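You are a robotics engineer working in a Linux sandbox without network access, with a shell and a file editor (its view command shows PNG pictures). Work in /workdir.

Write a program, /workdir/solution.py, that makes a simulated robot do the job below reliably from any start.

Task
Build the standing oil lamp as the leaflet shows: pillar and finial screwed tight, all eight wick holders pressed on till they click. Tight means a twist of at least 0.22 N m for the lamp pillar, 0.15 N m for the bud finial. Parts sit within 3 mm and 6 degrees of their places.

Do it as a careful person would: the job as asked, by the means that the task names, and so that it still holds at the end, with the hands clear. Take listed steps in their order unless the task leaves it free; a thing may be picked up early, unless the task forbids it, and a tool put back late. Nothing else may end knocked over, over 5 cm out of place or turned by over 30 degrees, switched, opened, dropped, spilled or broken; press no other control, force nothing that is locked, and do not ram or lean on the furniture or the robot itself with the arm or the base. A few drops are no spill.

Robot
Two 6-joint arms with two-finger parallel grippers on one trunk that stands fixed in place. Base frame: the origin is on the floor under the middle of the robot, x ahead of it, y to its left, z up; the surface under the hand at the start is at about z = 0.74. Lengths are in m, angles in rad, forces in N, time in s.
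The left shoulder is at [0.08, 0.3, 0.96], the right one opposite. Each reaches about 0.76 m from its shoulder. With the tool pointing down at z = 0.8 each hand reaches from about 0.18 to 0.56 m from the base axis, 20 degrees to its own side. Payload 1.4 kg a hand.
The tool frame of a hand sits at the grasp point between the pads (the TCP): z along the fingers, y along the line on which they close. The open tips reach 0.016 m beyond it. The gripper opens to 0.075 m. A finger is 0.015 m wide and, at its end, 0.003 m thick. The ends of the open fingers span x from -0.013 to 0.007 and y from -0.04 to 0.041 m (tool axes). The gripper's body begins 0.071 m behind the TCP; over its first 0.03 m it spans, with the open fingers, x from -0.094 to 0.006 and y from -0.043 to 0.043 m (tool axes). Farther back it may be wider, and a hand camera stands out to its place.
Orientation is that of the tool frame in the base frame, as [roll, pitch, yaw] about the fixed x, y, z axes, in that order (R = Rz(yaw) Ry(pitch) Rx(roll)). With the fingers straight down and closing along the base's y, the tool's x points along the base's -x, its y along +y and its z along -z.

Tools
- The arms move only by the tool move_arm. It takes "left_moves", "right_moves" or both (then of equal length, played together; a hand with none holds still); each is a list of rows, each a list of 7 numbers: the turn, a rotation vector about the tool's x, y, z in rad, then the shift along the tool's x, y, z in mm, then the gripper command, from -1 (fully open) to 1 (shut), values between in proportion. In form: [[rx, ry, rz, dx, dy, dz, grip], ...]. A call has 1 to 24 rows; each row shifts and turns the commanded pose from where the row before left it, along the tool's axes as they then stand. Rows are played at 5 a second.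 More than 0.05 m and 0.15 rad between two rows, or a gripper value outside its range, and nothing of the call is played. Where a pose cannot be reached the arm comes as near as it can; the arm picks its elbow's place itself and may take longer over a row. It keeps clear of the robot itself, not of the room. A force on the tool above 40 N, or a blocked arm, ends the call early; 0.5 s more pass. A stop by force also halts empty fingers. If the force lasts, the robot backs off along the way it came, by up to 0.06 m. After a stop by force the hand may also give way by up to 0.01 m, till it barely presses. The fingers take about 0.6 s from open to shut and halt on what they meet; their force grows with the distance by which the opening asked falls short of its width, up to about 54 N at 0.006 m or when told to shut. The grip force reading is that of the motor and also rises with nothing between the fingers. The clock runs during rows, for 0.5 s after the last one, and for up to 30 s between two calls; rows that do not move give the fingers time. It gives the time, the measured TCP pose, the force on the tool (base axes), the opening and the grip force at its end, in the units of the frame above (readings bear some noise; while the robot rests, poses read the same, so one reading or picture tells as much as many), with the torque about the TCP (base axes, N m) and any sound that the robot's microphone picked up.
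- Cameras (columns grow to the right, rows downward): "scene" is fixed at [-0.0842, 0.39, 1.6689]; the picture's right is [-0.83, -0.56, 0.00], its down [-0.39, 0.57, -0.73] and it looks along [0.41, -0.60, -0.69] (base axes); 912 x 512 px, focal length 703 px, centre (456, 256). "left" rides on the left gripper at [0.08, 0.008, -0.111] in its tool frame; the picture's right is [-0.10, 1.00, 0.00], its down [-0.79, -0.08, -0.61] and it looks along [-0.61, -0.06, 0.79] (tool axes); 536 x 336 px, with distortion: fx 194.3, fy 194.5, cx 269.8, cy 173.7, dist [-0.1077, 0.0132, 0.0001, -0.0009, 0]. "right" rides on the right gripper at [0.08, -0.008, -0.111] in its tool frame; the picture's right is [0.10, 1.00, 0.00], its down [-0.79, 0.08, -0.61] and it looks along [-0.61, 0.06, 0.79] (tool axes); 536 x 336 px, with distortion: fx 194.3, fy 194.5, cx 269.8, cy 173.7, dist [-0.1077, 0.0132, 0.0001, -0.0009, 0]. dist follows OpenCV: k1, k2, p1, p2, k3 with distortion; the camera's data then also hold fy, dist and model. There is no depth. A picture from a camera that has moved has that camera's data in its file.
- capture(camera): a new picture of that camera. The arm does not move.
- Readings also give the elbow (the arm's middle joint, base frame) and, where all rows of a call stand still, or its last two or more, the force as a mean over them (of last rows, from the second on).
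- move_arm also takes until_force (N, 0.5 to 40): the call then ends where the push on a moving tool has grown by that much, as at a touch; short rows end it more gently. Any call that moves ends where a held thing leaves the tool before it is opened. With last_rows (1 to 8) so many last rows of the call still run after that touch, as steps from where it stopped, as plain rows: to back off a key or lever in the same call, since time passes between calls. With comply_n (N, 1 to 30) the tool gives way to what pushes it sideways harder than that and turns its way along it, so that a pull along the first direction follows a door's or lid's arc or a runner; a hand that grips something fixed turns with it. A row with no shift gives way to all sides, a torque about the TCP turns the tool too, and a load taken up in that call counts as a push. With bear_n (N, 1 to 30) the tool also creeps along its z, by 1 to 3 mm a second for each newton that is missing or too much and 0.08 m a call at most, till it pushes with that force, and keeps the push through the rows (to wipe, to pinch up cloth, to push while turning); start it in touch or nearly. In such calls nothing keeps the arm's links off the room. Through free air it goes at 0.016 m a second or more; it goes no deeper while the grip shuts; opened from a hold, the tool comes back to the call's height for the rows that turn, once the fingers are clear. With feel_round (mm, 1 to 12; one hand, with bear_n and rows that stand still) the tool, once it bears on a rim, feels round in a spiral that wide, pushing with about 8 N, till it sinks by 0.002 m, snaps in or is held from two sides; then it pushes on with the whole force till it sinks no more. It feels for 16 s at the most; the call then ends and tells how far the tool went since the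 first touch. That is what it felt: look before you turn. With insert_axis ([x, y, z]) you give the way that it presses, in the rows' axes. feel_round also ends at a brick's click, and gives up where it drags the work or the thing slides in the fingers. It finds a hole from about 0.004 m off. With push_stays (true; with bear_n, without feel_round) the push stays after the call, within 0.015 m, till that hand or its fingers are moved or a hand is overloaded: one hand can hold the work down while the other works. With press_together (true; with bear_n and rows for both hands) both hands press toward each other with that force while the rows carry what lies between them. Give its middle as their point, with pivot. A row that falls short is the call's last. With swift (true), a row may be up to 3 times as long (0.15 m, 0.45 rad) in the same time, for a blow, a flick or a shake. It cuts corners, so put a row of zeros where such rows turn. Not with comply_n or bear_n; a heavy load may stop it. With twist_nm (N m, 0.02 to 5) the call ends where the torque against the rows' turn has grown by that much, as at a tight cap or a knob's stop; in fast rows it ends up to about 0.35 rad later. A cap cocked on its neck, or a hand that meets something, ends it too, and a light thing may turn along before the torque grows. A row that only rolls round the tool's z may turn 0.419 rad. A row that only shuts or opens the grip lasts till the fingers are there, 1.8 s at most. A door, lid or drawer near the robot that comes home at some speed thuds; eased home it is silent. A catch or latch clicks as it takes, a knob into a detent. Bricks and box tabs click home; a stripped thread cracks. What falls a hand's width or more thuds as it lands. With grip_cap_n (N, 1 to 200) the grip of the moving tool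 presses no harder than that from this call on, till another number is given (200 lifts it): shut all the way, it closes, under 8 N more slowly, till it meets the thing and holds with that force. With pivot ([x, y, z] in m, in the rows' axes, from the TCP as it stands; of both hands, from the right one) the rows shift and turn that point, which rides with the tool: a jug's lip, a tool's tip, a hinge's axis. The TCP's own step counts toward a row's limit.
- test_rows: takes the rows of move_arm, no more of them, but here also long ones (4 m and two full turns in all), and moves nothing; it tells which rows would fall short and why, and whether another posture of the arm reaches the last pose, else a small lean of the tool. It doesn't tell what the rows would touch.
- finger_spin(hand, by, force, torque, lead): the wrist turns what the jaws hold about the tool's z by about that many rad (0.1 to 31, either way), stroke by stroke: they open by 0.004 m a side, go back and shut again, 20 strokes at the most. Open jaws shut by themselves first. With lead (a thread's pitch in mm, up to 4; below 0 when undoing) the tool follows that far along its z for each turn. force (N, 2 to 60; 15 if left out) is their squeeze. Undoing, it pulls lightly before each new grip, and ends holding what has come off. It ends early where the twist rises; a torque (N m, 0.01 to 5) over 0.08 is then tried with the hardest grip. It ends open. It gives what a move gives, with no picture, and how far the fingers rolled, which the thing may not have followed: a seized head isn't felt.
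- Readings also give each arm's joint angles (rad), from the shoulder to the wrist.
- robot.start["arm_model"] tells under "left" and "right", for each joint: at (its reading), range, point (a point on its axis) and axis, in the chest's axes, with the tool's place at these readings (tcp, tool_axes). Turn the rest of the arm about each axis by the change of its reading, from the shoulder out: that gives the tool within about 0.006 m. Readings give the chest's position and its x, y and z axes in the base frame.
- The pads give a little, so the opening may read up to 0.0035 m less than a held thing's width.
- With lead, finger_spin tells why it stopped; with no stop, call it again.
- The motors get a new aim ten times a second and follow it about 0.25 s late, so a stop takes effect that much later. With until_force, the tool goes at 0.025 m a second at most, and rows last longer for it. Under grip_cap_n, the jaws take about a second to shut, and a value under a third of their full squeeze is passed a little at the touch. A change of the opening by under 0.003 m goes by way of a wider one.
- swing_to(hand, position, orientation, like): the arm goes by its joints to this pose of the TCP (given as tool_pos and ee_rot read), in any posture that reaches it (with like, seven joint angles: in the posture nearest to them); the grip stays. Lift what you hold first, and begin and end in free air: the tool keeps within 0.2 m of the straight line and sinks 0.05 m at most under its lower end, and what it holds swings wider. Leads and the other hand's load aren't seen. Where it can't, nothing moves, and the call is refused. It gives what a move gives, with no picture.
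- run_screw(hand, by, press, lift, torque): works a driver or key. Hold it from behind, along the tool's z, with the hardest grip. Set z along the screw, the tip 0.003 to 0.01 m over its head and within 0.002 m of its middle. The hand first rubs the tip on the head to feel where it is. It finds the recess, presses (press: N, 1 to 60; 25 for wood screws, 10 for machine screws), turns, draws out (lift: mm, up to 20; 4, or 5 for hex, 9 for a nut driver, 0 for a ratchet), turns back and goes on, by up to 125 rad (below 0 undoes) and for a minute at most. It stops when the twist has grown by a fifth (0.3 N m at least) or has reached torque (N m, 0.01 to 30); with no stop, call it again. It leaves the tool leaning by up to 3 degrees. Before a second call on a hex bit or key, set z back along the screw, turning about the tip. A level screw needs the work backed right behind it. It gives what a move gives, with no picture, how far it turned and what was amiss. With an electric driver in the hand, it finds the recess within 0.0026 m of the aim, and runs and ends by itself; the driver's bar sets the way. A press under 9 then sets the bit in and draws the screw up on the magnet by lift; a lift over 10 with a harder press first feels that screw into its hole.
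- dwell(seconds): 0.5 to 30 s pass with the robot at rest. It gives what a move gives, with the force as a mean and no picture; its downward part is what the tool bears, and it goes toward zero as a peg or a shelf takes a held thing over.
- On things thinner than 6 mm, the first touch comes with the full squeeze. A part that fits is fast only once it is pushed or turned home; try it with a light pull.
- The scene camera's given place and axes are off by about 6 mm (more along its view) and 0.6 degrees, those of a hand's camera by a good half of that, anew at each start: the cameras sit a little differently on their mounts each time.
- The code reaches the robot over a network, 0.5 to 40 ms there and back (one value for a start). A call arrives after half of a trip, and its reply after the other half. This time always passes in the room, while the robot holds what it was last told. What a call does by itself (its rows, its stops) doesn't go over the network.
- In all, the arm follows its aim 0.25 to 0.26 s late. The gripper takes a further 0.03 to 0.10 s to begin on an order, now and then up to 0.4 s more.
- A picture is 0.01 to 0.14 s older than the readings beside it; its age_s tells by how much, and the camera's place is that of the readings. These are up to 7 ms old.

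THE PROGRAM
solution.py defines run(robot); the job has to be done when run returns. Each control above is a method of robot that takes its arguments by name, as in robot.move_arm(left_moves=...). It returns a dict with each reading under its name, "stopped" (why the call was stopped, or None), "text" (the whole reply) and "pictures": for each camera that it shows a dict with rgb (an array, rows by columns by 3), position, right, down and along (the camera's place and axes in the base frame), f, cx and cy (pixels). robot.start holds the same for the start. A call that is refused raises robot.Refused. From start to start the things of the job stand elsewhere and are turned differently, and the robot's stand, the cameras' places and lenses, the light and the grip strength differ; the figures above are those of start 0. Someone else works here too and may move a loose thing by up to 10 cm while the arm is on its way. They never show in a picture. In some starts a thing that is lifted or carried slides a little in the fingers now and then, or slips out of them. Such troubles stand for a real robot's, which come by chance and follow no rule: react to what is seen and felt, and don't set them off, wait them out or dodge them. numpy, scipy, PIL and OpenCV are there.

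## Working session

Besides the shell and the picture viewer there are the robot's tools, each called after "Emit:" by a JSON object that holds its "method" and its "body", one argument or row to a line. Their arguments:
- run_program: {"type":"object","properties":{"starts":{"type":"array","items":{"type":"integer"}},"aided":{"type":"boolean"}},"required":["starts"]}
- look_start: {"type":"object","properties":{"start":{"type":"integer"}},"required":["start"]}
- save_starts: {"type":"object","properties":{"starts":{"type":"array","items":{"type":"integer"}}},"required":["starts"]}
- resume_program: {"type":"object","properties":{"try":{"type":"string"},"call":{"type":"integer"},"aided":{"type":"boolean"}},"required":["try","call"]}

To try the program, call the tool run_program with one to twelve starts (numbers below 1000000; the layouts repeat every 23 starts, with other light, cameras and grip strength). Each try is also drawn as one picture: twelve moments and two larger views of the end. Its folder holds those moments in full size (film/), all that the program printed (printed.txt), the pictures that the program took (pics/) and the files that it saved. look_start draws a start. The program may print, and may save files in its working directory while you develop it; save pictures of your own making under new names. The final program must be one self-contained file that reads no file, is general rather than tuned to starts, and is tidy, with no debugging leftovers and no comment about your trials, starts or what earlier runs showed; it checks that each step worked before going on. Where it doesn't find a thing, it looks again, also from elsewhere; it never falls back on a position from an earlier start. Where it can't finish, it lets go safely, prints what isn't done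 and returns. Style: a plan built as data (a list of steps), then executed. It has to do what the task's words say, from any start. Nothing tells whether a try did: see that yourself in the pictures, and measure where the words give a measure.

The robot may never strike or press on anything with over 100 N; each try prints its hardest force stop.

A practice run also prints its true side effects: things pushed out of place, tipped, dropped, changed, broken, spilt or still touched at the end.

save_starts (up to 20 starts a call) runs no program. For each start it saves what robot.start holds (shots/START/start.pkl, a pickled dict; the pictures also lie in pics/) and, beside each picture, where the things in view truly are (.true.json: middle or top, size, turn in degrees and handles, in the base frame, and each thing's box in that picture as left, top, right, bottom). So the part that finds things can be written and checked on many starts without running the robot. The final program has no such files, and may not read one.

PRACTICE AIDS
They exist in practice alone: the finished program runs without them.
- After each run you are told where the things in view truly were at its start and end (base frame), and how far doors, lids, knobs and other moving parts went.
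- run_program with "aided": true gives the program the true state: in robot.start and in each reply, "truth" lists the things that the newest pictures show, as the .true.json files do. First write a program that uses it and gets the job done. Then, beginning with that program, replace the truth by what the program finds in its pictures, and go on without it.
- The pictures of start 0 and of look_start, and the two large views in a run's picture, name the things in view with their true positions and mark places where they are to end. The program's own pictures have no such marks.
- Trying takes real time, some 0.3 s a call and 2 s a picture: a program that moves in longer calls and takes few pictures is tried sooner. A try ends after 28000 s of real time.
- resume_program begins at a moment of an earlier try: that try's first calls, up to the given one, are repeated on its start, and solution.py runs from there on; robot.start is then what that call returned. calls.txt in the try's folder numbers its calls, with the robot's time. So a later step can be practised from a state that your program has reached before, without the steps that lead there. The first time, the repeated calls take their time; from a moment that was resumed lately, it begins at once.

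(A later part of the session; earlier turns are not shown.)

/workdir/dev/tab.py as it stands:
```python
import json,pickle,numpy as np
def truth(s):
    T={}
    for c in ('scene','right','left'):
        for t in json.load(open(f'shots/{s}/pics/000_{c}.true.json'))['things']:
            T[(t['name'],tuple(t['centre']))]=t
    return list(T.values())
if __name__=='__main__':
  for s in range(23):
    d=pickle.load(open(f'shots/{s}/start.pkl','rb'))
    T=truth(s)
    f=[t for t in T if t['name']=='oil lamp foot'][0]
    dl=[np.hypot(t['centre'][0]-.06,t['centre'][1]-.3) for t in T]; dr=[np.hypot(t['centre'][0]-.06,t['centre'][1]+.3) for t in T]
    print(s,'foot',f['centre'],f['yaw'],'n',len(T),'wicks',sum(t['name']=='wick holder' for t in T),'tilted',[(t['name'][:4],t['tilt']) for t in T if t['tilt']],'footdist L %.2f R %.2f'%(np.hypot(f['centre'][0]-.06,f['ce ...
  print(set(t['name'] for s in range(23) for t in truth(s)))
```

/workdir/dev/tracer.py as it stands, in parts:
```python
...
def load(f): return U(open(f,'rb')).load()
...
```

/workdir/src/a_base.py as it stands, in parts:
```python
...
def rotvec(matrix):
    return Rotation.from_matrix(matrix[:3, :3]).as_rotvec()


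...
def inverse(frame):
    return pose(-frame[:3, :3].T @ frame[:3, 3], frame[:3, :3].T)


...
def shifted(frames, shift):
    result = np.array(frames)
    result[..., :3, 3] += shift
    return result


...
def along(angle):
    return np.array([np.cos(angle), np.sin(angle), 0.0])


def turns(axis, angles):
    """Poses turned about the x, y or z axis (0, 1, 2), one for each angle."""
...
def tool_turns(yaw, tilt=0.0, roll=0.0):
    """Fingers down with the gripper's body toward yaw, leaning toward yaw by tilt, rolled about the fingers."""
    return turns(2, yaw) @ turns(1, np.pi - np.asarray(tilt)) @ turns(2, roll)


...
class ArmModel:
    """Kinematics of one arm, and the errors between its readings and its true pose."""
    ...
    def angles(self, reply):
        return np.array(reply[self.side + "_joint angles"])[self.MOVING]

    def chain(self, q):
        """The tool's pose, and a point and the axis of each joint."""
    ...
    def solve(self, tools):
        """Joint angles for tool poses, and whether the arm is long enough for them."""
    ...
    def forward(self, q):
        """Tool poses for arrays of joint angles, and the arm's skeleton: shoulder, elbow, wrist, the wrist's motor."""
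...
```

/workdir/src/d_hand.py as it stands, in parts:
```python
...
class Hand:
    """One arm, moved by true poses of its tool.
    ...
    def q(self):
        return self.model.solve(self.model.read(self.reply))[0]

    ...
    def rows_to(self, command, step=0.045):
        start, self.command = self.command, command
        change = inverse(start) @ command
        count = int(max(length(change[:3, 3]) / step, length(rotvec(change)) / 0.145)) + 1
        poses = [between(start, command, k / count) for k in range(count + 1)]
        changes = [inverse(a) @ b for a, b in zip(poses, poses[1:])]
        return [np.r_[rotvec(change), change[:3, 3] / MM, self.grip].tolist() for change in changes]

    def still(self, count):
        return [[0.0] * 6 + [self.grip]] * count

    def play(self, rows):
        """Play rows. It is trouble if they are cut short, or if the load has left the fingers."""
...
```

```bash
cd /workdir; awk '$1>=119 && $1<=130' runs/018_start7/moves.txt; awk '$1>=190 && $1<=201' runs/018_start7/moves.txt; sed -n 125,138p runs/018_start7/log.txt | cut -c1-170; ls runs/018_start7/film; python - <<'E'
import sys; sys.path.insert(0,'dev')
from tab import truth
import numpy as np
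for s in range(23):
    f=[t for t in truth(s) if 'foot' in t['name']][0]['centre']
    print(s,f[:2],'%.3f'%min(np.hypot(f[0]-.06,f[1]-y) for y in(.3,-.3)),end=' | ')
E
```

```text
119 l 2 [647.3  -5.2 822.5] F [4.5, -3.5, -0.9] T [-0.02, 0.03, 0.05] g35.2  
120 l 3 [656.9  -7.1 815.9] F [-6.8, 2.7, 0.9] T [-0.02, -0.02, 0.05] g35.2  
122 l 2 [659.7  -7.1 809.2] F [-5.3, 3.7, 1.0] T [-0.01, -0.02, 0.05] g35.2  
123 l 2 [656.1  -5.5 802.7] F [1.7, -0.7, 0.6] T [-0.01, -0.06, 0.01] g35.2  
124 l 2 [656.   -5.5 802.2] F [-3.8, 2.2, 1.2] T [-0.02, -0.04, 0.05] g35.2  
125 l 2 [652.1  -3.6 792.9] F [1.5, -1.7, 0.4] T [0.01, 0.02, 0.03] g35.2  
126 l 2 [655.5  -6.3 791.5] F [-3.6, 1.7, 0.9] T [-0.02, 0.03, 0.06] g35.2  
127 l 2 [655.2  -5.2 788.5] F [2.5, -2.4, 0.6] T [0.03, 0.05, 0.01] g35.2  
128 l 2 [659.1  -7.3 790.7] F [-5.0, 3.0, 0.4] T [-0.03, -0.04, 0.02] g35.2  
129 l 2 [659.9  -7.9 791.2] F [-5.2, 3.3, -0.3] T [-0.01, -0.01, -0.03] g45.1  
130 l 4 [648.   -7.1 817.8] F [5.5, -3.3, 0.0] T [0.04, 0.03, -0.02] g45.1  
190 l 3 [655.1  -7.1 814.1] F [-7.3, 3.5, 1.4] T [-0.06, -0.01, 0.06] g35.0  
192 l 2 [659.1  -5.7 807. ] F [-5.3, 2.6, 0.7] T [-0.01, -0.03, 0.02] g35.0  
193 l 2 [658.6  -5.3 802.2] F [-0.3, 0.8, 0.2] T [-0.05, -0.04, 0.03] g35.0  
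194 l 2 [653.2  -1.8 792.4] F [5.8, -3.0, -1.5] T [-0.02, 0.0, 0.04] g35.0  
195 l 2 [657.8  -5.4 800.2] F [3.8, -2.6, -1.1] T [0.05, 0.01, -0.02] g35.0  
196 l 2 [657.9  -5.6 799.1] F [1.2, -0.2, 1.3] T [0.05, 0.07, 0.0] g35.0  
197 l 2 [655.8  -3.9 786.3] F [5.2, -3.3, -2.0] T [0.07, 0.03, 0.0] g35.0  
198 l 2 [657.   -4.9 786. ] F [5.7, -4.4, -1.9] T [0.04, 0.06, 0.02] g35.0  
199 l 2 [657.8  -4.4 786.8] F [-1.2, 0.0, 0.2] T [0.0, 0.05, 0.03] g35.0  
200 l 2 [660.   -6.1 790.9] F [-4.7, 3.4, 1.4] T [0.02, 0.0, 0.02] g35.0  
 110  411  next_move([drip p@[659.8  26.8 740. ]/0] . [R L]) -> [Move(L drip p@[659.8  26.8 740. ]/0 c2.7 tilt45) True] 
 110  411  inspect(L drip p@[659.8  26.8 740. ]/0)
 112  426   travel(. T[637.5  36.9 835. ]/t45) -> None miss [-1.  -2.1  0.4  9.4 -3.6  9. ]
 113  427   look(L) -> v113 m56 slack[ 1.1 -0.3 -0.1  0.4 -0.4 -1.2]
 114  429   travel(. T[623.7  13.2 829.5]/t55) -> None miss [-0.4 -1.1  1.2  3.1  1.4  6.9]
 115  430   look(L) -> v115 m29 slack[ 0.4 -0.3 -0.2  0.2  0.9 -1.6]
 115  430   fit drip p@[661.7  25.  739.6]/-0 1 [v113 v115] share 0.77 d [ 1.9 -1.8 -0.4] r [ 0.  0. -0.]
 115  431  next_move([drip p@[661.7  25.  739.6]/-0] . [R L]) -> [Move(L drip p@[661.7  25.  739.6]/-0 c3.0 tilt45) True] 
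 115  431  pick(Move(L drip p@[661.7  25.  739.6]/-0 c3.0 tilt45))
 119  436    settle(T[649.2  25.  806.2]/t45 0.002) -> None miss [ 0.1  0.  -0.3 -0.1 -0.2 -0.3]
 120  437   travel(. T[655.3  25.  791.5]/t45) -> None miss [ 0.6  1.2 -0.4 -3.8  1.4 -8. ]
 121  438   look(L) -> v121 m11 slack[ 1.1 -0.1 -0.  -0.  -0.5 -0.6]
 121  438   fit drip p@[663.6  24.2 739.3]/0 1 [v121] share 0.58 d [ 1.9 -0.8 -0.3] r [0. 0. 0.]
 124  441   settle(T[657.2  24.2 785.1]/t45 0.0015) -> None miss [ 0.   0.1 -0.2 -0.3  0.1 -1. ]
00_0s.png
01_20s.png
02_32s.png
03_55s.png
04_107s.png
05_128s.png
06_145s.png
07_175s.png
08_227s.png
09_270s.png
10_302s.png
11_345s.png
0 [0.44, -0.35] 0.383 | 1 [0.574, -0.04] 0.576 | 2 [0.437, -0.334] 0.379 | 3 [0.554, -0.35] 0.497 | 4 [0.49, -0.312] 0.430 | 5 [0.56, -0.289] 0.500 | 6 [0.592, -0.206] 0.540 | 7 [0.52, 0.166] 0.479 | 8 [0.469, -0.353] 0.412 | 9 [0.567, 0.052] 0.564 | 10 [0.454, 0.056] 0.463 | 11 [0.531, -0.164] 0.490 | 12 [0.429, -0.3] 0.369 | 13 [0.557, 0.076] 0.545 | 14 [0.553, -0.14] 0.518 | 15 [0.494, -0.295] 0.434 | 16 [0.551, -0.3] 0.491 | 17 [0.441, -0.249] 0.384 | 18 [0.503, 0.036] 0.516 | 19 [0.46, 0.057] 0.468 | 20 [0.515, 0.009] 0.540 | 21 [0.561, -0.365] 0.505 | 22 [0.528, -0.042] 0.534 | 
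```

View /workdir/runs/018_start7/film.png

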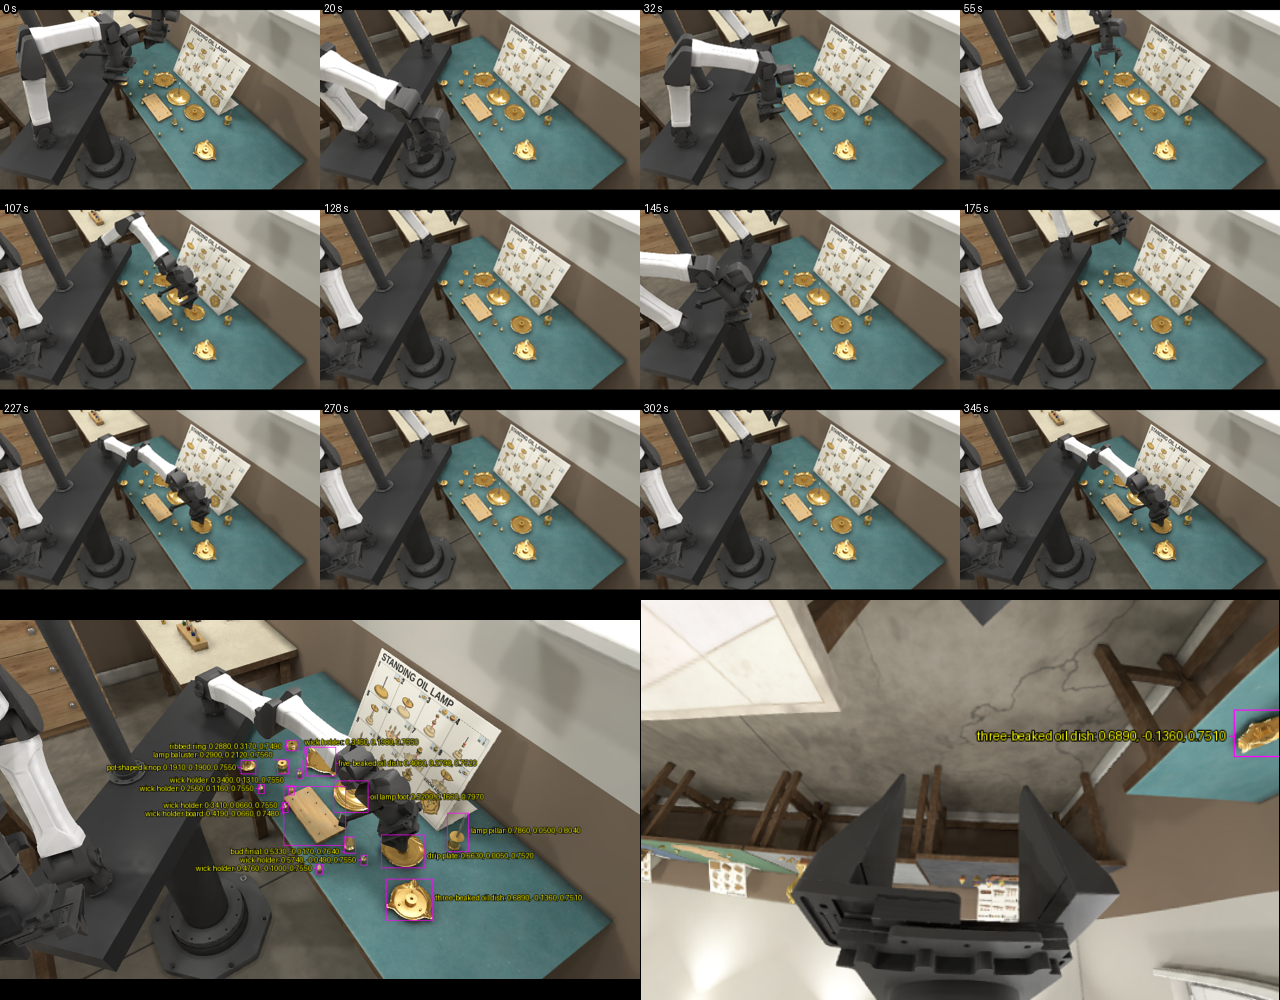

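```bash
cd /workdir; cp solution.py dev/wrapper.py; cat > solution.py <<'E'
import sys,pickle
sys.path.insert(0,'/workdir/src')
from d_hand import *
def run(robot):
    h=Hand(robot,'right'); m=h.model; rng=np.random.default_rng(0); L=[]
    def goq(q,tag,still=1):
        q0=m.solve(h.command)[0]; rows=[]
        for x in np.linspace(q0,q,int(abs(q-q0).max()/.1)+2)[1:]: rows+=h.rows_to(m.forward(x)[0])
        h.play(rows+h.still(still)); L.append((tag,q.copy(),h.q,m.angles(h.reply),h.reply['right_wrist_force'],h.reply['right_wrist_torque'],h.reply['time_s']))
    for k,(r,z,t) in enumerate([(.28,.95,5),(.50,.93,20),(.66,.90,45)]):
        tool=shifted(tool_turns(-15*DEG,t*DEG),m.base*(1,1,0)+r*along(-15*DEG)+z*UP); q0=m.solve(tool)[0]
        goq(q0,(k,'go')); goq(q0,(k,'still'),5)
        for amp,step in((2.,.4),):
            for x in np.r_[np.arange(0,amp,step),np.arange(amp,-amp,-step),np.arange(-amp,amp+.01,step)]: goq(q0+x*DEG*np.array([1,-1,1,1,1,1]),(k,'tri'))
        for i in range(20): goq(q0+rng.uniform(-2,2,6)*DEG,(k,'rnd'),i%2)
    pickle.dump(L,open('fr.pkl','wb'))
E
```

```text
(no output)
```

Emit:
{"method": "run_program", "body": {
  "starts": [7,9],
  "aided": true
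}}

```text
start 7: the program ran to its end; ended at 141 s after 144 calls; force stops 0; side effects: none; picture: runs/019_start7/film.png
truly, at the start (base frame, m): oil lamp foot middle [0.52, 0.166, 0.797], turned -45.0 degrees; drip plate middle [0.62, 0.073, 0.752], turned 130.0 degrees; pot-shaped knop middle [0.191, 0.19, 0.755], turned 71.0 degrees; ribbed ring middle [0.288, 0.317, 0.749], turned -55.0 degrees; five-beaked oil dish middle [0.406, 0.279, 0.752], turned -47.0 degrees; lamp baluster middle [0.29, 0.212, 0.756], turned 148.0 degrees; three-beaked oil dish middle [0.689, -0.136, 0.751], turned -63.0 degrees; lamp pillar middle [0.786, 0.05, 0.804], turned 16.0 degrees; bud finial middle [0.533, -0.017, 0.764], turned -80.0 degrees; wick holder middle [0.34, 0.131, 0.755], turned 13.0 degrees; wick holder middle [0.496, 0.064, 0.755], turned -68.0 degrees; wick holder middle [0.341, 0.066, 0.755], turned -49.0 degrees; wick holder middle [0.476, -0.1, 0.755], turned -26.0 degrees; wick holder middle [0.574, -0.049, 0.755], turned -27.0 degrees; wick holder middle [0.325, 0.383, 0.755], turned 137.0 degrees; wick holder middle [0.345, 0.198, 0.755], turned 142.0 degrees
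truly, at the end (base frame, m): oil lamp foot middle [0.52, 0.166, 0.797], turned -45.0 degrees; drip plate middle [0.62, 0.073, 0.752], turned 130.0 degrees; pot-shaped knop middle [0.191, 0.19, 0.755], turned 71.0 degrees; ribbed ring middle [0.288, 0.317, 0.749], turned -55.0 degrees; five-beaked oil dish middle [0.406, 0.279, 0.752], turned -47.0 degrees; lamp baluster middle [0.29, 0.212, 0.756], turned 148.0 degrees; three-beaked oil dish middle [0.689, -0.136, 0.751], turned -63.0 degrees; lamp pillar middle [0.786, 0.05, 0.804], turned 16.0 degrees; bud finial middle [0.533, -0.017, 0.764], turned -80.0 degrees; wick holder middle [0.34, 0.131, 0.755], turned 13.0 degrees; wick holder middle [0.496, 0.064, 0.755], turned -68.0 degrees; wick holder middle [0.341, 0.066, 0.755], turned -49.0 degrees; wick holder middle [0.476, -0.1, 0.755], turned -26.0 degrees; wick holder middle [0.574, -0.049, 0.755], turned -27.0 degrees; wick holder middle [0.325, 0.383, 0.755], turned 137.0 degrees; wick holder middle [0.345, 0.198, 0.755], turned 142.0 degrees

start 9: the program ran to its end; ended at 136 s after 144 calls; force stops 0; side effects: none; picture: runs/019_start9/film.png
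truly, at the start (base frame, m): oil lamp foot middle [0.567, 0.052, 0.797], turned -50.0 degrees; drip plate middle [0.675, -0.039, 0.752], turned -45.0 degrees; pot-shaped knop middle [0.279, 0.328, 0.755], turned -158.0 degrees; ribbed ring middle [0.366, 0.284, 0.749], turned -78.0 degrees; five-beaked oil dish middle [0.435, 0.175, 0.752], turned -44.0 degrees; lamp baluster middle [0.234, 0.129, 0.756], turned 126.0 degrees; three-beaked oil dish middle [0.76, -0.235, 0.751], turned -94.0 degrees; lamp pillar middle [0.582, -0.098, 0.804], turned -30.0 degrees; bud finial middle [0.621, -0.155, 0.764], turned -148.0 degrees; wick holder middle [0.419, 0.057, 0.767], turned 37.0 degrees; wick holder middle [0.283, 0.154, 0.755], turned 162.0 degrees; wick holder middle [0.747, -0.08, 0.755], turned -69.0 degrees; wick holder middle [0.389, -0.057, 0.755], turned 49.0 degrees; wick holder middle [0.317, 0.083, 0.755], turned 64.0 degrees; wick holder middle [0.404, -0.116, 0.755], turned -153.0 degrees; wick holder middle [0.327, 0.035, 0.755], turned 145.0 degrees
truly, at the end (base frame, m): oil lamp foot middle [0.567, 0.052, 0.797], turned -50.0 degrees; drip plate middle [0.675, -0.039, 0.752], turned -45.0 degrees; pot-shaped knop middle [0.279, 0.328, 0.755], turned -158.0 degrees; ribbed ring middle [0.366, 0.284, 0.749], turned -78.0 degrees; five-beaked oil dish middle [0.435, 0.175, 0.752], turned -44.0 degrees; lamp baluster middle [0.234, 0.129, 0.756], turned 126.0 degrees; three-beaked oil dish middle [0.76, -0.235, 0.751], turned -94.0 degrees; lamp pillar middle [0.582, -0.098, 0.804], turned -30.0 degrees; bud finial middle [0.621, -0.155, 0.764], turned -148.0 degrees; wick holder middle [0.419, 0.057, 0.767], turned 37.0 degrees; wick holder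 middle [0.283, 0.154, 0.755], turned 162.0 degrees; wick holder middle [0.747, -0.08, 0.755], turned -69.0 degrees; wick holder middle [0.389, -0.057, 0.755], turned 49.0 degrees; wick holder middle [0.317, 0.083, 0.755], turned 64.0 degrees; wick holder middle [0.404, -0.116, 0.755], turned -153.0 degrees; wick holder middle [0.327, 0.035, 0.755], turned 145.0 degrees
```

```bash
cd /workdir; python - <<'E'
import pickle,numpy as np
np.set_printoptions(precision=2,suppress=True,linewidth=200)
L=pickle.load(open('runs/019_start7/fr.pkl','rb')); D=180/np.pi
prev=L[0][2]
for tag,qc,q,qa,F,T,t in L:
    if tag[0]==2: print(tag[1][:3],'err',(qc-qa)*D,'mv',(qa-prev)*D,'d',np.round((q-qa)*D,1)[1:4],F)
    prev=qa
E
```

```text
go err [ 0.01  1.98 -5.43  1.63 -0.18 -0.57] mv [  1.66  26.99 -32.49 -17.48   0.06  -0.63] d [ 0.  -0.1  0. ] [4.5, -0.6, -1.3]
sti err [ 0.01  2.26 -5.26  2.43 -0.18 -0.57] mv [ 0.   -0.29 -0.17 -0.8   0.    0.  ] d [-0.5  1.  -0.6] [2.1, -0.7, -0.7]
tri err [ 0.01  2.26 -5.55  2.55 -0.18 -0.57] mv [ 0.    0.    0.29 -0.11  0.    0.  ] d [ 0.  -0.   0.1] [2.6, -0.9, -0.8]
tri err [ 0.13  3.07 -7.15  3.75  0.22 -0.17] mv [ 0.29 -1.2   2.01 -0.8   0.    0.  ] d [-0.  -0.1  0.1] [2.8, -1.1, -0.1]
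tri err [ 0.01  2.27 -5.55  3.46  0.27  0.23] mv [ 0.52  0.4  -1.2   0.69  0.34  0.  ] d [ 0.  -0.1  0.1] [2.8, -0.2, -0.4]
tri err [-0.11  1.69 -3.95  3.06  0.27  0.51] mv [ 0.52  0.17 -1.2   0.8   0.4   0.11] d [-0.   0.   0.1] [1.6, -1.2, 0.6]
tri err [-0.11  1.06 -1.43  2.03  0.39  0.68] mv [ 0.4   0.23 -2.12  1.43  0.29  0.23] d [ 0.3 -0.7  0.4] [-2.6, 1.4, 0.2]
tri err [0.01 0.21 0.35 1.05 0.38 0.51] mv [ 0.29  0.46 -1.38  1.38  0.4   0.57] d [ 0.2 -0.4  0.3] [-0.4, 0.1, 0.6]
tri err [-0.11 -0.2   0.47  0.14  0.1   0.11] mv [-0.29  0.8  -0.52  0.52 -0.11  0.  ] d [ 0.5 -1.1  0.6] [-1.3, 0.7, 0.7]
tri err [-0.11 -0.31  0.24 -0.15 -0.19 -0.29] mv [-0.4   0.52 -0.17 -0.11 -0.11  0.  ] d [ 0.4 -1.   0.6] [0.1, 0.4, 0.5]
tri err [-0.11  0.09  0.07  0.26 -0.3  -0.4 ] mv [-0.4   0.   -0.23 -0.8  -0.29 -0.29] d [-1.   2.2 -1.2] [-0.8, 0.1, 0.7]
tri err [ 0.01 -0.03 -0.22  0.14 -0.53 -0.57] mv [-0.52  0.52 -0.11 -0.29 -0.17 -0.23] d [ 0.3 -0.6  0.3] [-0.7, 0.6, 0.5]
tri err [ 0.01  0.37 -0.22  0.26 -0.3  -0.52] mv [-0.4   0.   -0.4  -0.52 -0.63 -0.46] d [ 0.1 -0.2  0.2] [-1.3, 1.6, 0.8]
tri err [-0.1   0.49 -0.62  0.43 -0.41 -0.8 ] mv [-0.29  0.29  0.   -0.57 -0.29 -0.11] d [ 0.1 -0.2  0.1] [-0.7, 0.4, 0.3]
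tri err [ 0.01  0.66 -0.96  0.26 -0.12 -0.63] mv [-0.52  0.23 -0.06 -0.23 -0.69 -0.57] d [-1.  2. -1.] [-0.2, -0.4, 2.3]
tri err [-0.1   0.6  -1.02 -0.14 -0.52 -0.63] mv [-0.29  0.46 -0.34  0.    0.   -0.4 ] d [-0.1  0.2 -0.1] [0.0, 0.4, 0.4]
tri err [ 0.02  1.   -1.65  0.15 -0.18 -0.4 ] mv [-0.52  0.    0.23 -0.69 -0.74 -0.63] d [ 0.  -0.   0.1] [-0.4, 0.7, 1.7]
tri err [-0.1   1.   -1.64  0.15 -0.29 -0.62] mv [-0.29  0.4  -0.4  -0.4  -0.29 -0.17] d [-0.2  0.4 -0.1] [0.5, 0.7, 0.9]
tri err [ 0.02  0.48 -1.65  0.38 -0.01 -0.22] mv [0.29 0.11 0.4  0.17 0.11 0.  ] d [-0.7  1.4 -0.7] [-0.5, -1.3, -1.8]
tri err [-0.1   0.31 -2.05 -0.14  0.28  0.12] mv [ 0.52 -0.23  0.8   0.92  0.11  0.06] d [ 0.4 -0.8  0.4] [0.5, -1.1, -1.9]
tri err [ 0.01  0.66 -2.05  0.66  0.28  0.52] mv [ 0.29 -0.74  0.4  -0.4   0.4   0.  ] d [-0.4  0.7 -0.4] [1.0, -0.9, -1.8]
tri err [ 0.13  2.26 -6.06  1.86  0.51  0.69] mv [ 0.29 -2.01  4.41 -0.8   0.17  0.23] d [ 0.3 -0.8  0.4] [3.3, -1.2, -1.3]
tri err [ 0.13  2.38 -3.43  3.64  0.5   0.4 ] mv [ 0.4  -0.52 -2.23 -1.38  0.4   0.69] d [ 0.6 -1.1  0.6] [-1.5, 0.0, 0.6]
tri err [ 0.13  2.61 -4.34  3.35  0.5   0.51] mv [ 0.4  -0.63  1.32  0.69  0.4   0.29] d [ 0.8 -1.7  1. ] [-2.4, -0.2, 1.3]
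tri err [ 0.12  2.27 -5.55  2.43  0.5   0.63] mv [ 0.4  -0.06  1.6   1.32  0.4   0.29] d [ 0.9 -1.9  0.9] [3.6, -1.6, -1.1]
tri err [ 0.12  1.29 -2.74  2.37  0.79  0.63] mv [ 0.4   0.57 -2.41  0.46  0.11  0.4 ] d [ 0.2 -0.4  0.2] [-0.2, -0.1, 0.4]
tri err [ 0.01  1.29 -2.86  2.26  0.61  0.51] mv [ 0.52 -0.4   0.52  0.52  0.57  0.52] d [-0.2  0.4 -0.2] [-1.4, -0.2, 0.8]
tri err [ 0.18  1.29 -3.15  2.14  0.79  0.8 ] mv [ 0.23 -0.4   0.69  0.52  0.23  0.11] d [-0.1  0.4 -0.3] [-0.8, 0.3, 0.0]
rnd err [ 0.    0.62 -0.85  1.5  -0.02 -0.51] mv [-3.09  4.53 -3.09 -1.43  0.06 -0.29] d [ 0.8 -1.7  0.8] [-1.2, 0.0, 0.1]
rnd err [-0.06  1.05 -4.36  1.88 -0.37 -0.58] mv [ 1.95 -0.63  0.57  1.03 -1.38 -1.03] d [ 1.3 -2.6  1.3] [0.2, -0.7, -2.4]
rnd err [ 0.1   2.13 -5.37  1.27  0.7  -0.56] mv [ 1.2  -1.6   2.69 -1.03  0.92 -0.97] d [-0.   0.2 -0.1] [1.9, -0.8, -0.8]
rnd err [-0.07  2.22 -3.55  2.76  0.2   0.1 ] mv [-0.97 -0.06 -0.57 -1.89  0.17 -0.11] d [ 0.1 -0.2  0.2] [-2.6, 1.2, 1.5]
rnd err [-0.14  1.93 -4.58  1.8  -0.56 -0.39] mv [-1.32 -1.2   0.    0.11 -0.8  -0.4 ] d [ 0.1 -0.2  0.2] [0.5, -0.9, -0.4]
rnd err [-0.1   2.87 -5.67  3.59  0.36  0.72] mv [ 1.49  0.8  -0.52  0.57  0.74  2.81] d [-0.2  0.5 -0.2] [-1.8, 0.1, 0.6]
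rnd err [-0.05  1.79 -3.34  2.84 -0.4  -0.3 ] mv [ 0.34 -0.63  1.03  1.83 -0.52  0.11] d [ 1.2 -2.4  1.3] [-1.8, 0.7, 0.5]
rnd err [-0.05  1.37 -3.8   1.35 -0.61 -0.25] mv [ 0.29  0.63  0.    0.4  -0.63  0.  ] d [-0.  -0.1 -0. ] [2.8, -1.3, -0.4]
rnd err [ 0.01  2.64 -6.38  2.33  0.12 -0.46] mv [-1.43 -2.81  0.69 -3.5   0.   -1.15] d [ 0.9 -1.9  1. ] [0.5, 0.3, -0.9]
rnd err [ -0.01   6.45 -12.73   7.78   0.55   0.49] mv [-0.57 -1.83  5.27 -2.01  0.4   0.63] d [-0.3  0.6 -0.4] [-4.6, 1.6, -1.0]
rnd err [ 0.17  3.23 -6.87  3.51  0.09  0.5 ] mv [ 1.72  3.21 -6.19  3.38  0.    0.  ] d [-0.1  0.3 -0.1] [-0.1, 0.0, -0.1]
rnd err [ 0.14  1.51 -4.07  1.38 -0.24 -0.61] mv [-1.43  2.64  1.03  0.69 -1.26 -0.63] d [ 0.  0. -0.] [1.8, 0.0, -0.8]
rnd err [ 0.11  2.13 -4.91  1.57  0.72 -0.59] mv [ 0.92 -2.12 -0.8  -1.09  1.26 -0.46] d [-0.  -0.  -0.1] [3.0, -0.2, -0.1]
rnd err [ 0.03  3.14 -5.98  3.17  0.67 -0.28] mv [-2.18  0.69  0.97 -0.17  0.74 -1.09] d [-0.3  0.6 -0.4] [0.2, -0.9, 0.2]
rnd err [-0.12  2.49 -4.55  4.28 -0.33  0.41] mv [ 2.18 -1.49 -2.98 -0.34 -1.15  0.29] d [ 1.3 -2.7  1.4] [-1.1, 0.3, 0.7]
rnd err [ 0.07  1.   -1.37  1.85 -0.27  0.62] mv [ 0.8   0.97 -1.83 -0.17 -0.86  2.01] d [-0.8  1.6 -0.8] [-0.5, 0.3, 1.3]
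rnd err [-0.15  2.09 -5.57  1.81 -0.47 -0.06] mv [-0.4   0.34  3.04  2.18 -0.4   0.  ] d [-0.2  0.4 -0.2] [3.0, -1.1, -0.8]
rnd err [-0.15  1.19 -2.81  0.67  0.29 -0.62] mv [-0.29  1.26 -1.2  -0.8   0.17  0.  ] d [ 1.6 -3.3  1.7] [-0.9, 0.6, -1.0]
rnd err [-0.01  1.08 -1.56  1.84  0.63 -0.13] mv [-1.43  1.49  0.   -0.86  1.03  0.  ] d [-0.9  2.  -1.1] [-1.8, 0.6, 0.6]
rnd err [-0.07  0.65 -2.79  0.37 -0.36 -0.36] mv [-0.97 -2.29  0.4   4.47  0.   -1.6 ] d [ 1.8 -3.7  1.9] [1.7, -0.2, -2.1]
```

```bash
cd /workdir; python - <<'E'
import pickle,numpy as np
np.set_printoptions(precision=2,suppress=True,linewidth=200)
L=pickle.load(open('runs/019_start7/fr.pkl','rb')); D=180/np.pi
prev=L[0][2]
for i,(tag,qc,q,qa,F,T,t) in enumerate(L):
    if tag[1]=='go': print(qc*D)
    if tag[0]==1 and i<48+40: print(tag[1][:3],'err',(qc-qa)*D,'mv',(qa-prev)*D,'d',np.round((q-qa)*D,1)[1:4],F)
    prev=qa
E
```

```text
[-15.     7.04 103.28  64.68  90.     0.  ]
[-15.    45.5   52.4   62.11  90.     0.  ]
go err [-0.1   0.    0.37 -0.92 -0.3   0.4 ] mv [ -0.92  37.87 -52.6   -0.17  -0.52   1.09] d [ 0. -0. -0.] [-1.5, 0.0, 0.1]
sti err [-0.1   0.    0.37 -0.92 -0.3   0.4 ] mv [0. 0. 0. 0. 0. 0.] d [ 0.1 -0.1  0. ] [-1.6, -0.2, -0.3]
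tri err [-0.1   0.    0.37 -0.8  -0.3   0.4 ] mv [ 0.    0.    0.   -0.11  0.    0.  ] d [ 0.1 -0.1  0.1] [-0.7, 0.0, 0.8]
tri err [ 0.01 -0.4   0.6  -0.4  -0.01  0.51] mv [0.29 0.   0.17 0.   0.11 0.29] d [ 0.1 -0.1  0.1] [1.3, -1.3, 0.8]
tri err [-0.11 -0.28  0.08  0.11  0.39  0.51] mv [ 0.52 -0.52  0.92 -0.11  0.    0.4 ] d [ 0.1 -0.1  0. ] [-0.3, 0.1, -1.9]
tri err [-0.11 -0.22 -0.32  0.63  0.27  0.63] mv [ 0.4  -0.46  0.8  -0.11  0.52  0.29] d [ 0.1 -0.2  0.1] [4.4, -1.0, 1.1]
tri err [ 0.01 -0.39 -0.09  0.63  0.39  0.4 ] mv [ 0.29 -0.23  0.17  0.4   0.29  0.63] d [-0.1  0.1 -0.1] [-0.8, -0.3, -1.2]
tri err [ 0.01 -0.22 -0.32  0.8   0.33  0.62] mv [ 0.4  -0.57  0.63  0.23  0.46  0.17] d [-0.  -0.1  0. ] [5.0, -0.5, 1.3]
tri err [-0.22  0.12 -0.09  0.28 -0.02  0.22] mv [-0.17  0.06 -0.63  0.11 -0.06  0.  ] d [ 0.   0.  -0.1] [-4.1, 1.5, -0.7]
tri err [-0.11  0.12  0.31 -0.17 -0.19 -0.18] mv [-0.52  0.4  -0.8   0.06 -0.23  0.  ] d [ 0.   0.1 -0.1] [-1.2, 1.0, 0.7]
tri err [ 0.01  0.18 -0.03 -0.52 -0.13 -0.29] mv [-0.52  0.34 -0.06 -0.06 -0.46 -0.29] d [ 0.   0.  -0.1] [2.0, -1.0, 0.6]
tri err [-0.1  -0.23  0.6  -0.92 -0.41 -0.52] mv [-0.29  0.8  -1.03  0.   -0.11 -0.17] d [-0.  0. -0.] [1.8, -0.7, 0.8]
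tri err [-0.1   0.12  0.2  -0.69 -0.53 -0.69] mv [-0.4   0.06  0.   -0.63 -0.29 -0.23] d [ 0.1 -0.  -0. ] [-3.1, -0.1, 0.1]
tri err [-0.1   0.17 -0.03 -0.51 -0.3  -0.4 ] mv [-0.4   0.34 -0.17 -0.57 -0.63 -0.69] d [-0.1  0.2 -0.2] [-1.1, 0.7, 0.3]
tri err [-0.1  -0.11  0.37 -0.91 -0.53 -0.4 ] mv [-0.4   0.69 -0.8   0.   -0.17 -0.4 ] d [ 0.1 -0.2  0.1] [-4.9, 1.0, -1.6]
tri err [-0.1  -0.12  0.6  -1.08 -0.52 -0.51] mv [-0.4   0.4  -0.63 -0.23 -0.4  -0.29] d [ 0.1 -0.2  0.1] [-4.8, 1.9, -0.8]
tri err [ 0.02 -0.12  0.32 -0.8  -0.52 -0.68] mv [-0.52  0.4  -0.11 -0.69 -0.4  -0.23] d [-0.  0. -0.] [-4.2, 1.6, -1.9]
tri err [ 0.02 -0.   -0.02 -0.68 -0.29 -0.4 ] mv [-0.4   0.29 -0.06 -0.52 -0.63 -0.69] d [-0. -0.  0.] [-4.7, 2.4, -0.9]
tri err [ 0.07 -0.12 -0.48  0.01  0.11  0.  ] mv [ 0.34 -0.29  0.86 -0.29  0.    0.  ] d [ 0.1 -0.2  0.2] [4.4, -1.4, 1.1]
tri err [-0.1  -0.23 -0.49  0.41  0.22  0.29] mv [ 0.57 -0.29  0.4   0.    0.29  0.11] d [-0.   0.1 -0. ] [1.6, -0.1, -1.1]
tri err [ 0.13 -0.29 -0.2   0.69  0.51  0.52] mv [ 0.17 -0.34  0.11  0.11  0.11  0.17] d [ 0.1 -0.  -0. ] [3.6, -1.8, 0.3]
tri err [ 0.13 -0.29 -0.09  0.8   0.79  0.57] mv [ 0.4  -0.4   0.29  0.29  0.11  0.34] d [ 0.1 -0.1  0.1] [5.6, -2.8, 0.8]
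tri err [ 0.13 -0.51  0.31  0.4   0.68  0.69] mv [ 0.4  -0.17  0.    0.8   0.52  0.29] d [-0.   0.  -0.1] [4.7, -1.3, 1.1]
tri err [ 0.13 -0.51  0.2   0.23  0.62  0.4 ] mv [ 0.4  -0.4   0.52  0.57  0.46  0.69] d [-0.  -0.1  0.1] [5.2, -2.0, 0.2]
tri err [ 0.12  0.   -0.78  0.69  0.62  0.69] mv [ 0.4  -0.92  1.38 -0.06  0.4   0.11] d [-0.   0.1 -0.1] [4.2, -1.4, 0.2]
tri err [ 0.01 -0.51  0.02  0.69  0.27  0.4 ] mv [ 0.52  0.11 -0.4   0.4   0.74  0.69] d [-0.1  0.1 -0.1] [3.6, -1.3, 0.9]
tri err [ 0.12 -0.62  0.31  0.68  0.5   0.51] mv [ 0.29 -0.29  0.11  0.4   0.17  0.29] d [-0. -0.  0.] [5.5, -2.1, 1.0]
tri err [ 0.12 -0.91  0.82 -0.    0.61  0.68] mv [ 0.4  -0.11 -0.11  1.09  0.29  0.23] d [-0.  0.  0.] [-1.1, 0.3, -2.1]
rnd err [-0.04  0.12  0.06 -0.32 -0.58 -0.46] mv [-2.46  0.69  0.63 -1.43 -1.78 -1.89] d [ 0.  -0.1  0.1] [-1.7, 0.6, 0.9]
rnd err [ 0.07 -0.98  0.87 -1.02  0.62  0.62] mv [ 2.06  0.29 -4.18 -0.4   0.11  0.17] d [-0.   0.1 -0.1] [3.3, -0.7, 0.3]
rnd err [-0.07  0.53 -0.76  0.05  0.46  0.62] mv [-0.17 -0.17  2.29 -0.57  1.09  0.29] d [ 0.  -0.1  0.1] [0.6, 0.5, 0.8]
rnd err [ 0.01 -0.23  0.41  0.2   0.18 -0.62] mv [ 0.52  0.   -0.11  0.57  0.4  -0.69] d [ 0.1 -0.2  0.1] [2.4, -0.9, 1.5]
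rnd err [-0.08  0.04  0.38  0.32 -0.52  0.92] mv [-2.12  1.89 -2.01  0.8  -1.03  1.2 ] d [ 0.1 -0.2  0.1] [-5.1, 0.4, -1.7]
rnd err [-0.06 -0.54  0.52 -0.31 -0.29  0.12] mv [-1.6  -1.6   0.   -0.06 -0.8   0.29] d [ 0.  -0.1  0. ] [4.7, -1.2, 1.0]
rnd err [ 0.07 -0.8   1.03 -1.47  0.14 -0.45] mv [ 3.61 -0.69  2.64 -1.2   0.   -0.52] d [ 0.   0.1 -0.1] [5.1, -0.4, 0.9]
rnd err [ 0.08 -0.38  0.9  -0.13 -0.24  0.65] mv [-1.83  2.98 -0.23 -0.34 -0.06  0.63] d [-0.  0.  0.] [-5.6, 1.0, -0.2]
rnd err [ 0.1  -0.87  0.38  0.61 -0.06 -0.35] mv [ 1.55 -1.38 -1.2   2.01  0.   -1.72] d [-0.1  0.2 -0.1] [0.7, -0.1, -1.2]
rnd err [ 0.04 -0.18  0.47  0.23  0.43  0.71] mv [0.06 0.52 1.2  0.23 1.95 1.2 ] d [-0.1 -0.1  0.1] [0.0, -0.3, 0.7]
rnd err [ 0.02 -0.72  0.54 -0.81 -0.24 -0.53] mv [-0.06 -1.72 -2.18 -0.11 -0.17 -1.09] d [ 0.  -0.1 -0. ] [1.1, 0.3, -0.3]
rnd err [ 0.11  0.33 -0.19 -0.37 -0.43  0.62] mv [-1.95  1.6   2.41 -0.8  -1.89  0.29] d [ 0.  -0.1  0.1] [0.5, 0.3, 1.5]
[-15.    74.28  13.76  46.95  90.     0.  ]
```

```bash
cd /workdir; cat > dev/fr1.py <<'E'
import pickle,sys; sys.path.insert(0,'src')
from d_hand import *
np.set_printoptions(precision=2,suppress=True,linewidth=200)
for s in (7,9):
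  L=pickle.load(open(f'runs/019_start{s}/fr.pkl','rb')); m=ArmModel(pickle.load(open(f'shots/{s}/start.pkl','rb')),'right')
  for k in (0,1):
    E=[];TAU=[];C=[];MV=[];prev=None
    for tag,qc,q,qa,F,T,t in L:
        if tag[0]!=k: continue
        tool,P,A=m.chain(qa); tau=A@np.array(T)+np.cross(A,tool[:3,3]-P)@np.array(F)
        E.append((qc-qa)/DEG); TAU.append(tau); d=(m.forward(q)[0]-m.forward(qc)[0])[:3,3]*1e3; C.append([d@along(-15*DEG),d@along(75*DEG),d[2]]); MV.append(qa-(qa if prev is None else prev)); prev=qa
    E,TAU,C,MV=map(np.array,(E,TAU,C,MV))
    for j in range(6):
        a,b=np.polyfit(E[:,j],TAU[:,j],1); p=MV[:,j]>.1*DEG; n=MV[:,j]<-.1*DEG
        print(s,k,j,'Nm/deg %.2f off %.2f corr %.2f | e+ %.2f sd %.2f e- %.2f sd %.2f | tau+ %.2f sd %.2f tau- %.2f sd %.2f'%(a,b,np.corrcoef(E[:,j],TAU[:,j])[0,1],E[p,j].mean(),E[p,j].std(),E[n,j].mean(),E[n,j].std(),TAU[p,j].mean(),TAU[p,j].std(),TAU[n,j].mean(),TAU[n,j].std()))
    if s==7 and k==1: print(np.round(C[:28].T,1))
    print('cart sd',C.std(0))
E
python dev/fr1.py
```

```text
7 0 0 Nm/deg -0.18 off -0.04 corr -0.18 | e+ 0.03 sd 0.14 e- -0.18 sd 0.13 | tau+ -0.07 sd 0.15 tau- -0.00 sd 0.15
7 0 1 Nm/deg 0.14 off 0.04 corr 0.11 | e+ 0.06 sd 0.18 e- -0.21 sd 0.13 | tau+ 0.10 sd 0.30 tau- -0.06 sd 0.19
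7 0 2 Nm/deg -1.00 off -0.06 corr -0.30 | e+ 0.02 sd 0.22 e- -0.14 sd 0.19 | tau+ -0.43 sd 0.41 tau- 0.71 sd 0.53
7 0 3 Nm/deg -0.40 off -0.01 corr -0.38 | e+ 0.50 sd 0.31 e- -0.40 sd 0.25 | tau+ -0.16 sd 0.35 tau- 0.17 sd 0.51
7 0 4 Nm/deg 0.04 off 0.02 corr 0.17 | e+ 0.37 sd 0.20 e- -0.34 sd 0.21 | tau+ 0.03 sd 0.08 tau- -0.00 sd 0.08
7 0 5 Nm/deg -0.07 off -0.00 corr -0.74 | e+ 0.45 sd 0.28 e- -0.58 sd 0.25 | tau+ -0.04 sd 0.03 tau- 0.03 sd 0.03
cart sd [2.26 1.05 0.7 ]
7 1 0 Nm/deg -0.28 off -0.03 corr -0.10 | e+ 0.06 sd 0.08 e- -0.03 sd 0.09 | tau+ -0.05 sd 0.24 tau- -0.00 sd 0.27
7 1 1 Nm/deg -0.06 off -0.05 corr -0.04 | e+ -0.07 sd 0.31 e- -0.41 sd 0.34 | tau+ 0.08 sd 0.58 tau- -0.16 sd 0.57
7 1 2 Nm/deg 0.32 off -0.20 corr 0.15 | e+ 0.02 sd 0.51 e- 0.40 sd 0.36 | tau+ -0.75 sd 0.67 tau- 0.47 sd 0.84
7 1 3 Nm/deg -0.60 off -0.21 corr -0.42 | e+ 0.35 sd 0.43 e- -0.41 sd 0.54 | tau+ -0.40 sd 0.88 tau- 0.10 sd 0.87
7 1 4 Nm/deg -0.04 off 0.02 corr -0.20 | e+ 0.48 sd 0.24 e- -0.39 sd 0.14 | tau+ 0.01 sd 0.08 tau- 0.02 sd 0.09
7 1 5 Nm/deg -0.06 off 0.00 corr -0.70 | e+ 0.60 sd 0.18 e- -0.48 sd 0.13 | tau+ -0.03 sd 0.03 tau- 0.03 sd 0.03
[[-2.3 -2.1 -2.1  0.4  0.6  1.5  2.1  2.3  1.2  0.5 -1.9 -1.7 -2.  -1.7 -2.4 -2.3 -2.3 -3.  -2.  -0.4  2.2  2.9  2.9  1.2 -0.2  2.5  3.7  2.4]
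 [ 0.  -0.  -0.   0.3  1.6  1.   1.3  0.9  1.5  0.2  0.1  0.5  0.6  0.5  0.1 -0.3 -0.7 -0.1 -0.3  1.2  0.4  0.5  1.1  1.   0.6  0.5  0.8  0.7]
 [ 1.3  1.2  1.2 -0.4 -2.5 -2.6 -3.1 -2.3  0.3  2.1  0.9  0.6  1.   1.3  0.2  1.3 -0.  -0.1 -3.1 -4.  -3.3 -2.3 -2.3 -2.8 -3.9 -3.6 -2.9 -3.5]]
cart sd [2.08 1.17 2.25]
9 0 0 Nm/deg -0.18 off -0.03 corr -0.13 | e+ 0.13 sd 0.11 e- -0.04 sd 0.10 | tau+ -0.11 sd 0.16 tau- 0.06 sd 0.16
9 0 1 Nm/deg -0.04 off -0.03 corr -0.04 | e+ 0.03 sd 0.18 e- -0.21 sd 0.16 | tau+ 0.07 sd 0.27 tau- -0.08 sd 0.18
9 0 2 Nm/deg -1.21 off -0.02 corr -0.31 | e+ 0.09 sd 0.13 e- -0.02 sd 0.20 | tau+ -0.59 sd 0.36 tau- 0.65 sd 0.47
9 0 3 Nm/deg -0.59 off -0.10 corr -0.57 | e+ 0.38 sd 0.28 e- -0.51 sd 0.24 | tau+ -0.29 sd 0.45 tau- 0.26 sd 0.44
9 0 4 Nm/deg -0.00 off 0.03 corr -0.00 | e+ 0.43 sd 0.23 e- -0.43 sd 0.19 | tau+ 0.03 sd 0.11 tau- 0.03 sd 0.10
9 0 5 Nm/deg -0.07 off -0.00 corr -0.68 | e+ 0.44 sd 0.16 e- -0.38 sd 0.25 | tau+ -0.04 sd 0.04 tau- 0.02 sd 0.05
cart sd [2.09 1.02 0.85]
9 1 0 Nm/deg -0.42 off 0.05 corr -0.16 | e+ 0.11 sd 0.07 e- -0.02 sd 0.06 | tau+ -0.02 sd 0.22 tau- 0.13 sd 0.26
9 1 1 Nm/deg 0.20 off 0.03 corr 0.11 | e+ 0.06 sd 0.26 e- -0.36 sd 0.18 | tau+ 0.10 sd 0.56 tau- -0.12 sd 0.51
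9 1 2 Nm/deg 0.34 off -0.06 corr 0.13 | e+ -0.02 sd 0.41 e- 0.21 sd 0.39 | tau+ -0.49 sd 0.98 tau- 0.35 sd 0.95
9 1 3 Nm/deg -0.10 off -0.04 corr -0.05 | e+ 0.28 sd 0.38 e- -0.48 sd 0.43 | tau+ -0.29 sd 0.90 tau- 0.06 sd 0.97
9 1 4 Nm/deg 0.02 off 0.00 corr 0.16 | e+ 0.47 sd 0.25 e- -0.44 sd 0.20 | tau+ 0.02 sd 0.06 tau- -0.01 sd 0.08
9 1 5 Nm/deg -0.07 off 0.01 corr -0.77 | e+ 0.46 sd 0.18 e- -0.47 sd 0.19 | tau+ -0.03 sd 0.02 tau- 0.04 sd 0.03
cart sd [2.16 1.14 2.02]
```

```bash
cd /workdir; cat > dev/fr2.py <<'E'
import pickle,sys; sys.path.insert(0,'src')
from d_hand import *
from scipy.optimize import least_squares
np.set_printoptions(precision=2,suppress=True,linewidth=200)
for s in (7,9):
  L=pickle.load(open(f'runs/019_start{s}/fr.pkl','rb')); m=ArmModel(pickle.load(open(f'shots/{s}/start.pkl','rb')),'right')
  for k in (0,1):
    D=[x for x in L if x[0][0]==k]; QC=np.array([x[1] for x in D]); T=m.forward(np.array([x[2] for x in D]))[0]
    def res(p):
        q=QC[0]+0; Q=[]
        for qc in QC: q=np.clip(q,qc-abs(p[:6])*DEG,qc+abs(p[:6])*DEG); Q.append(q)
        P=m.forward(np.array(Q))[0]
        r=np.c_[(T-P)[:,:3,3]*1e3@turns(2,-15*DEG)[:3,:3],[rotvec(a@inverse(b))/DEG*3 for a,b in zip(T,P)]][4:]
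        return r-r.mean(0)
    f=least_squares(lambda p:res(p).ravel(),[.1,.2,.2,.4,.4,.4],diff_step=.05)
    print(s,k,f.x,'tri',res(f.x)[:24].std(0),'rnd',res(f.x)[24:].std(0),'fixed',res(np.array([.08,.2,.2,.5,.5,.5])).std(0)[:3])
    if k==1: print(np.round(res(f.x)[:,[0,2]].T,1))
E
python dev/fr2.py
```

```text
7 0 [0.1  0.15 0.12 0.45 0.43 0.56] tri [0.51 0.44 0.44 0.36 0.27 0.41] rnd [1.24 0.82 0.63 0.42 0.75 0.68] fixed [1.09 0.75 0.63]
7 1 [0.05 0.28 0.02 0.54 0.47 0.56] tri [0.94 0.4  0.61 0.43 0.65 0.39] rnd [1.49 0.63 1.13 0.69 0.79 0.34] fixed [1.47 0.68 1.58]
[[-1.7 -0.8 -0.2  0.   0.6  1.5  0.2  0.3  0.1  0.3 -0.3 -0.2 -0.2 -0.9 -1.6 -1.6 -0.1  0.6  0.5 -1.1 -2.5  0.2  1.3  0.1  0.9  1.1 -2.3  0.2  0.4  1.2 -0.6  0.3  1.4  0.5  0.8 -0.1  4.8 -0.5  1.1
   0.5 -2.3  0.1 -0.2 -1.9]
 [ 0.3  0.2 -0.2  0.5  0.4  1.   0.  -0.3  0.1  0.4 -0.6  0.4 -0.9 -1.  -1.2 -1.  -0.5  0.5  0.5 -0.  -1.1 -0.8 -0.  -0.7  0.5 -0.7 -0.6  3.1  0.8  1.8  0.5 -0.4 -1.8 -0.1  0.1  0.7  0.9  0.1  1.5
   0.1 -1.8 -1.1  0.3 -0. ]]
9 0 [0.09 0.17 0.08 0.47 0.49 0.43] tri [0.64 0.45 0.35 0.45 0.36 0.4 ] rnd [0.85 0.56 0.34 0.47 0.68 0.67] fixed [1.06 0.52 0.43]
9 1 [0.09 0.23 0.07 0.47 0.54 0.52] tri [0.8  0.43 1.   0.41 0.57 0.43] rnd [1.16 0.66 1.33 0.54 0.73 0.57] fixed [1.17 0.57 1.35]
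[[ 0.3 -2.4 -1.2  0.1  0.5 -0.5  0.9 -0.1 -0.5 -0.2 -0.5  0.6  1.  -0.1  0.8  1.2  0.4 -0.3 -0.  -0.8 -0.3 -1.1 -0.3  0.6 -0.4 -0.4  1.1  0.5  1.4 -0.5 -1.3 -0.6  2.8  1.2 -0.1 -0.5  1.8 -0.3 -2.
   0.9  0.6 -0.7 -1.4 -0.5]
 [ 1.7 -0.6 -0.5 -0.1 -0.1 -2.2  1.2  0.6  0.6  0.3  0.   0.  -0.6 -2.7 -0.5  1.5  1.4 -0.  -0.2 -0.8 -0.6 -0.5 -0.5  0.1  1.7 -1.3  0.8 -0.3  0.7 -0.6  0.2  0.7  0.2  1.7 -0.1  0.3  0.5  1.3 -4.7
  -0.4  0.9  0.5 -0.5  1. ]]
```

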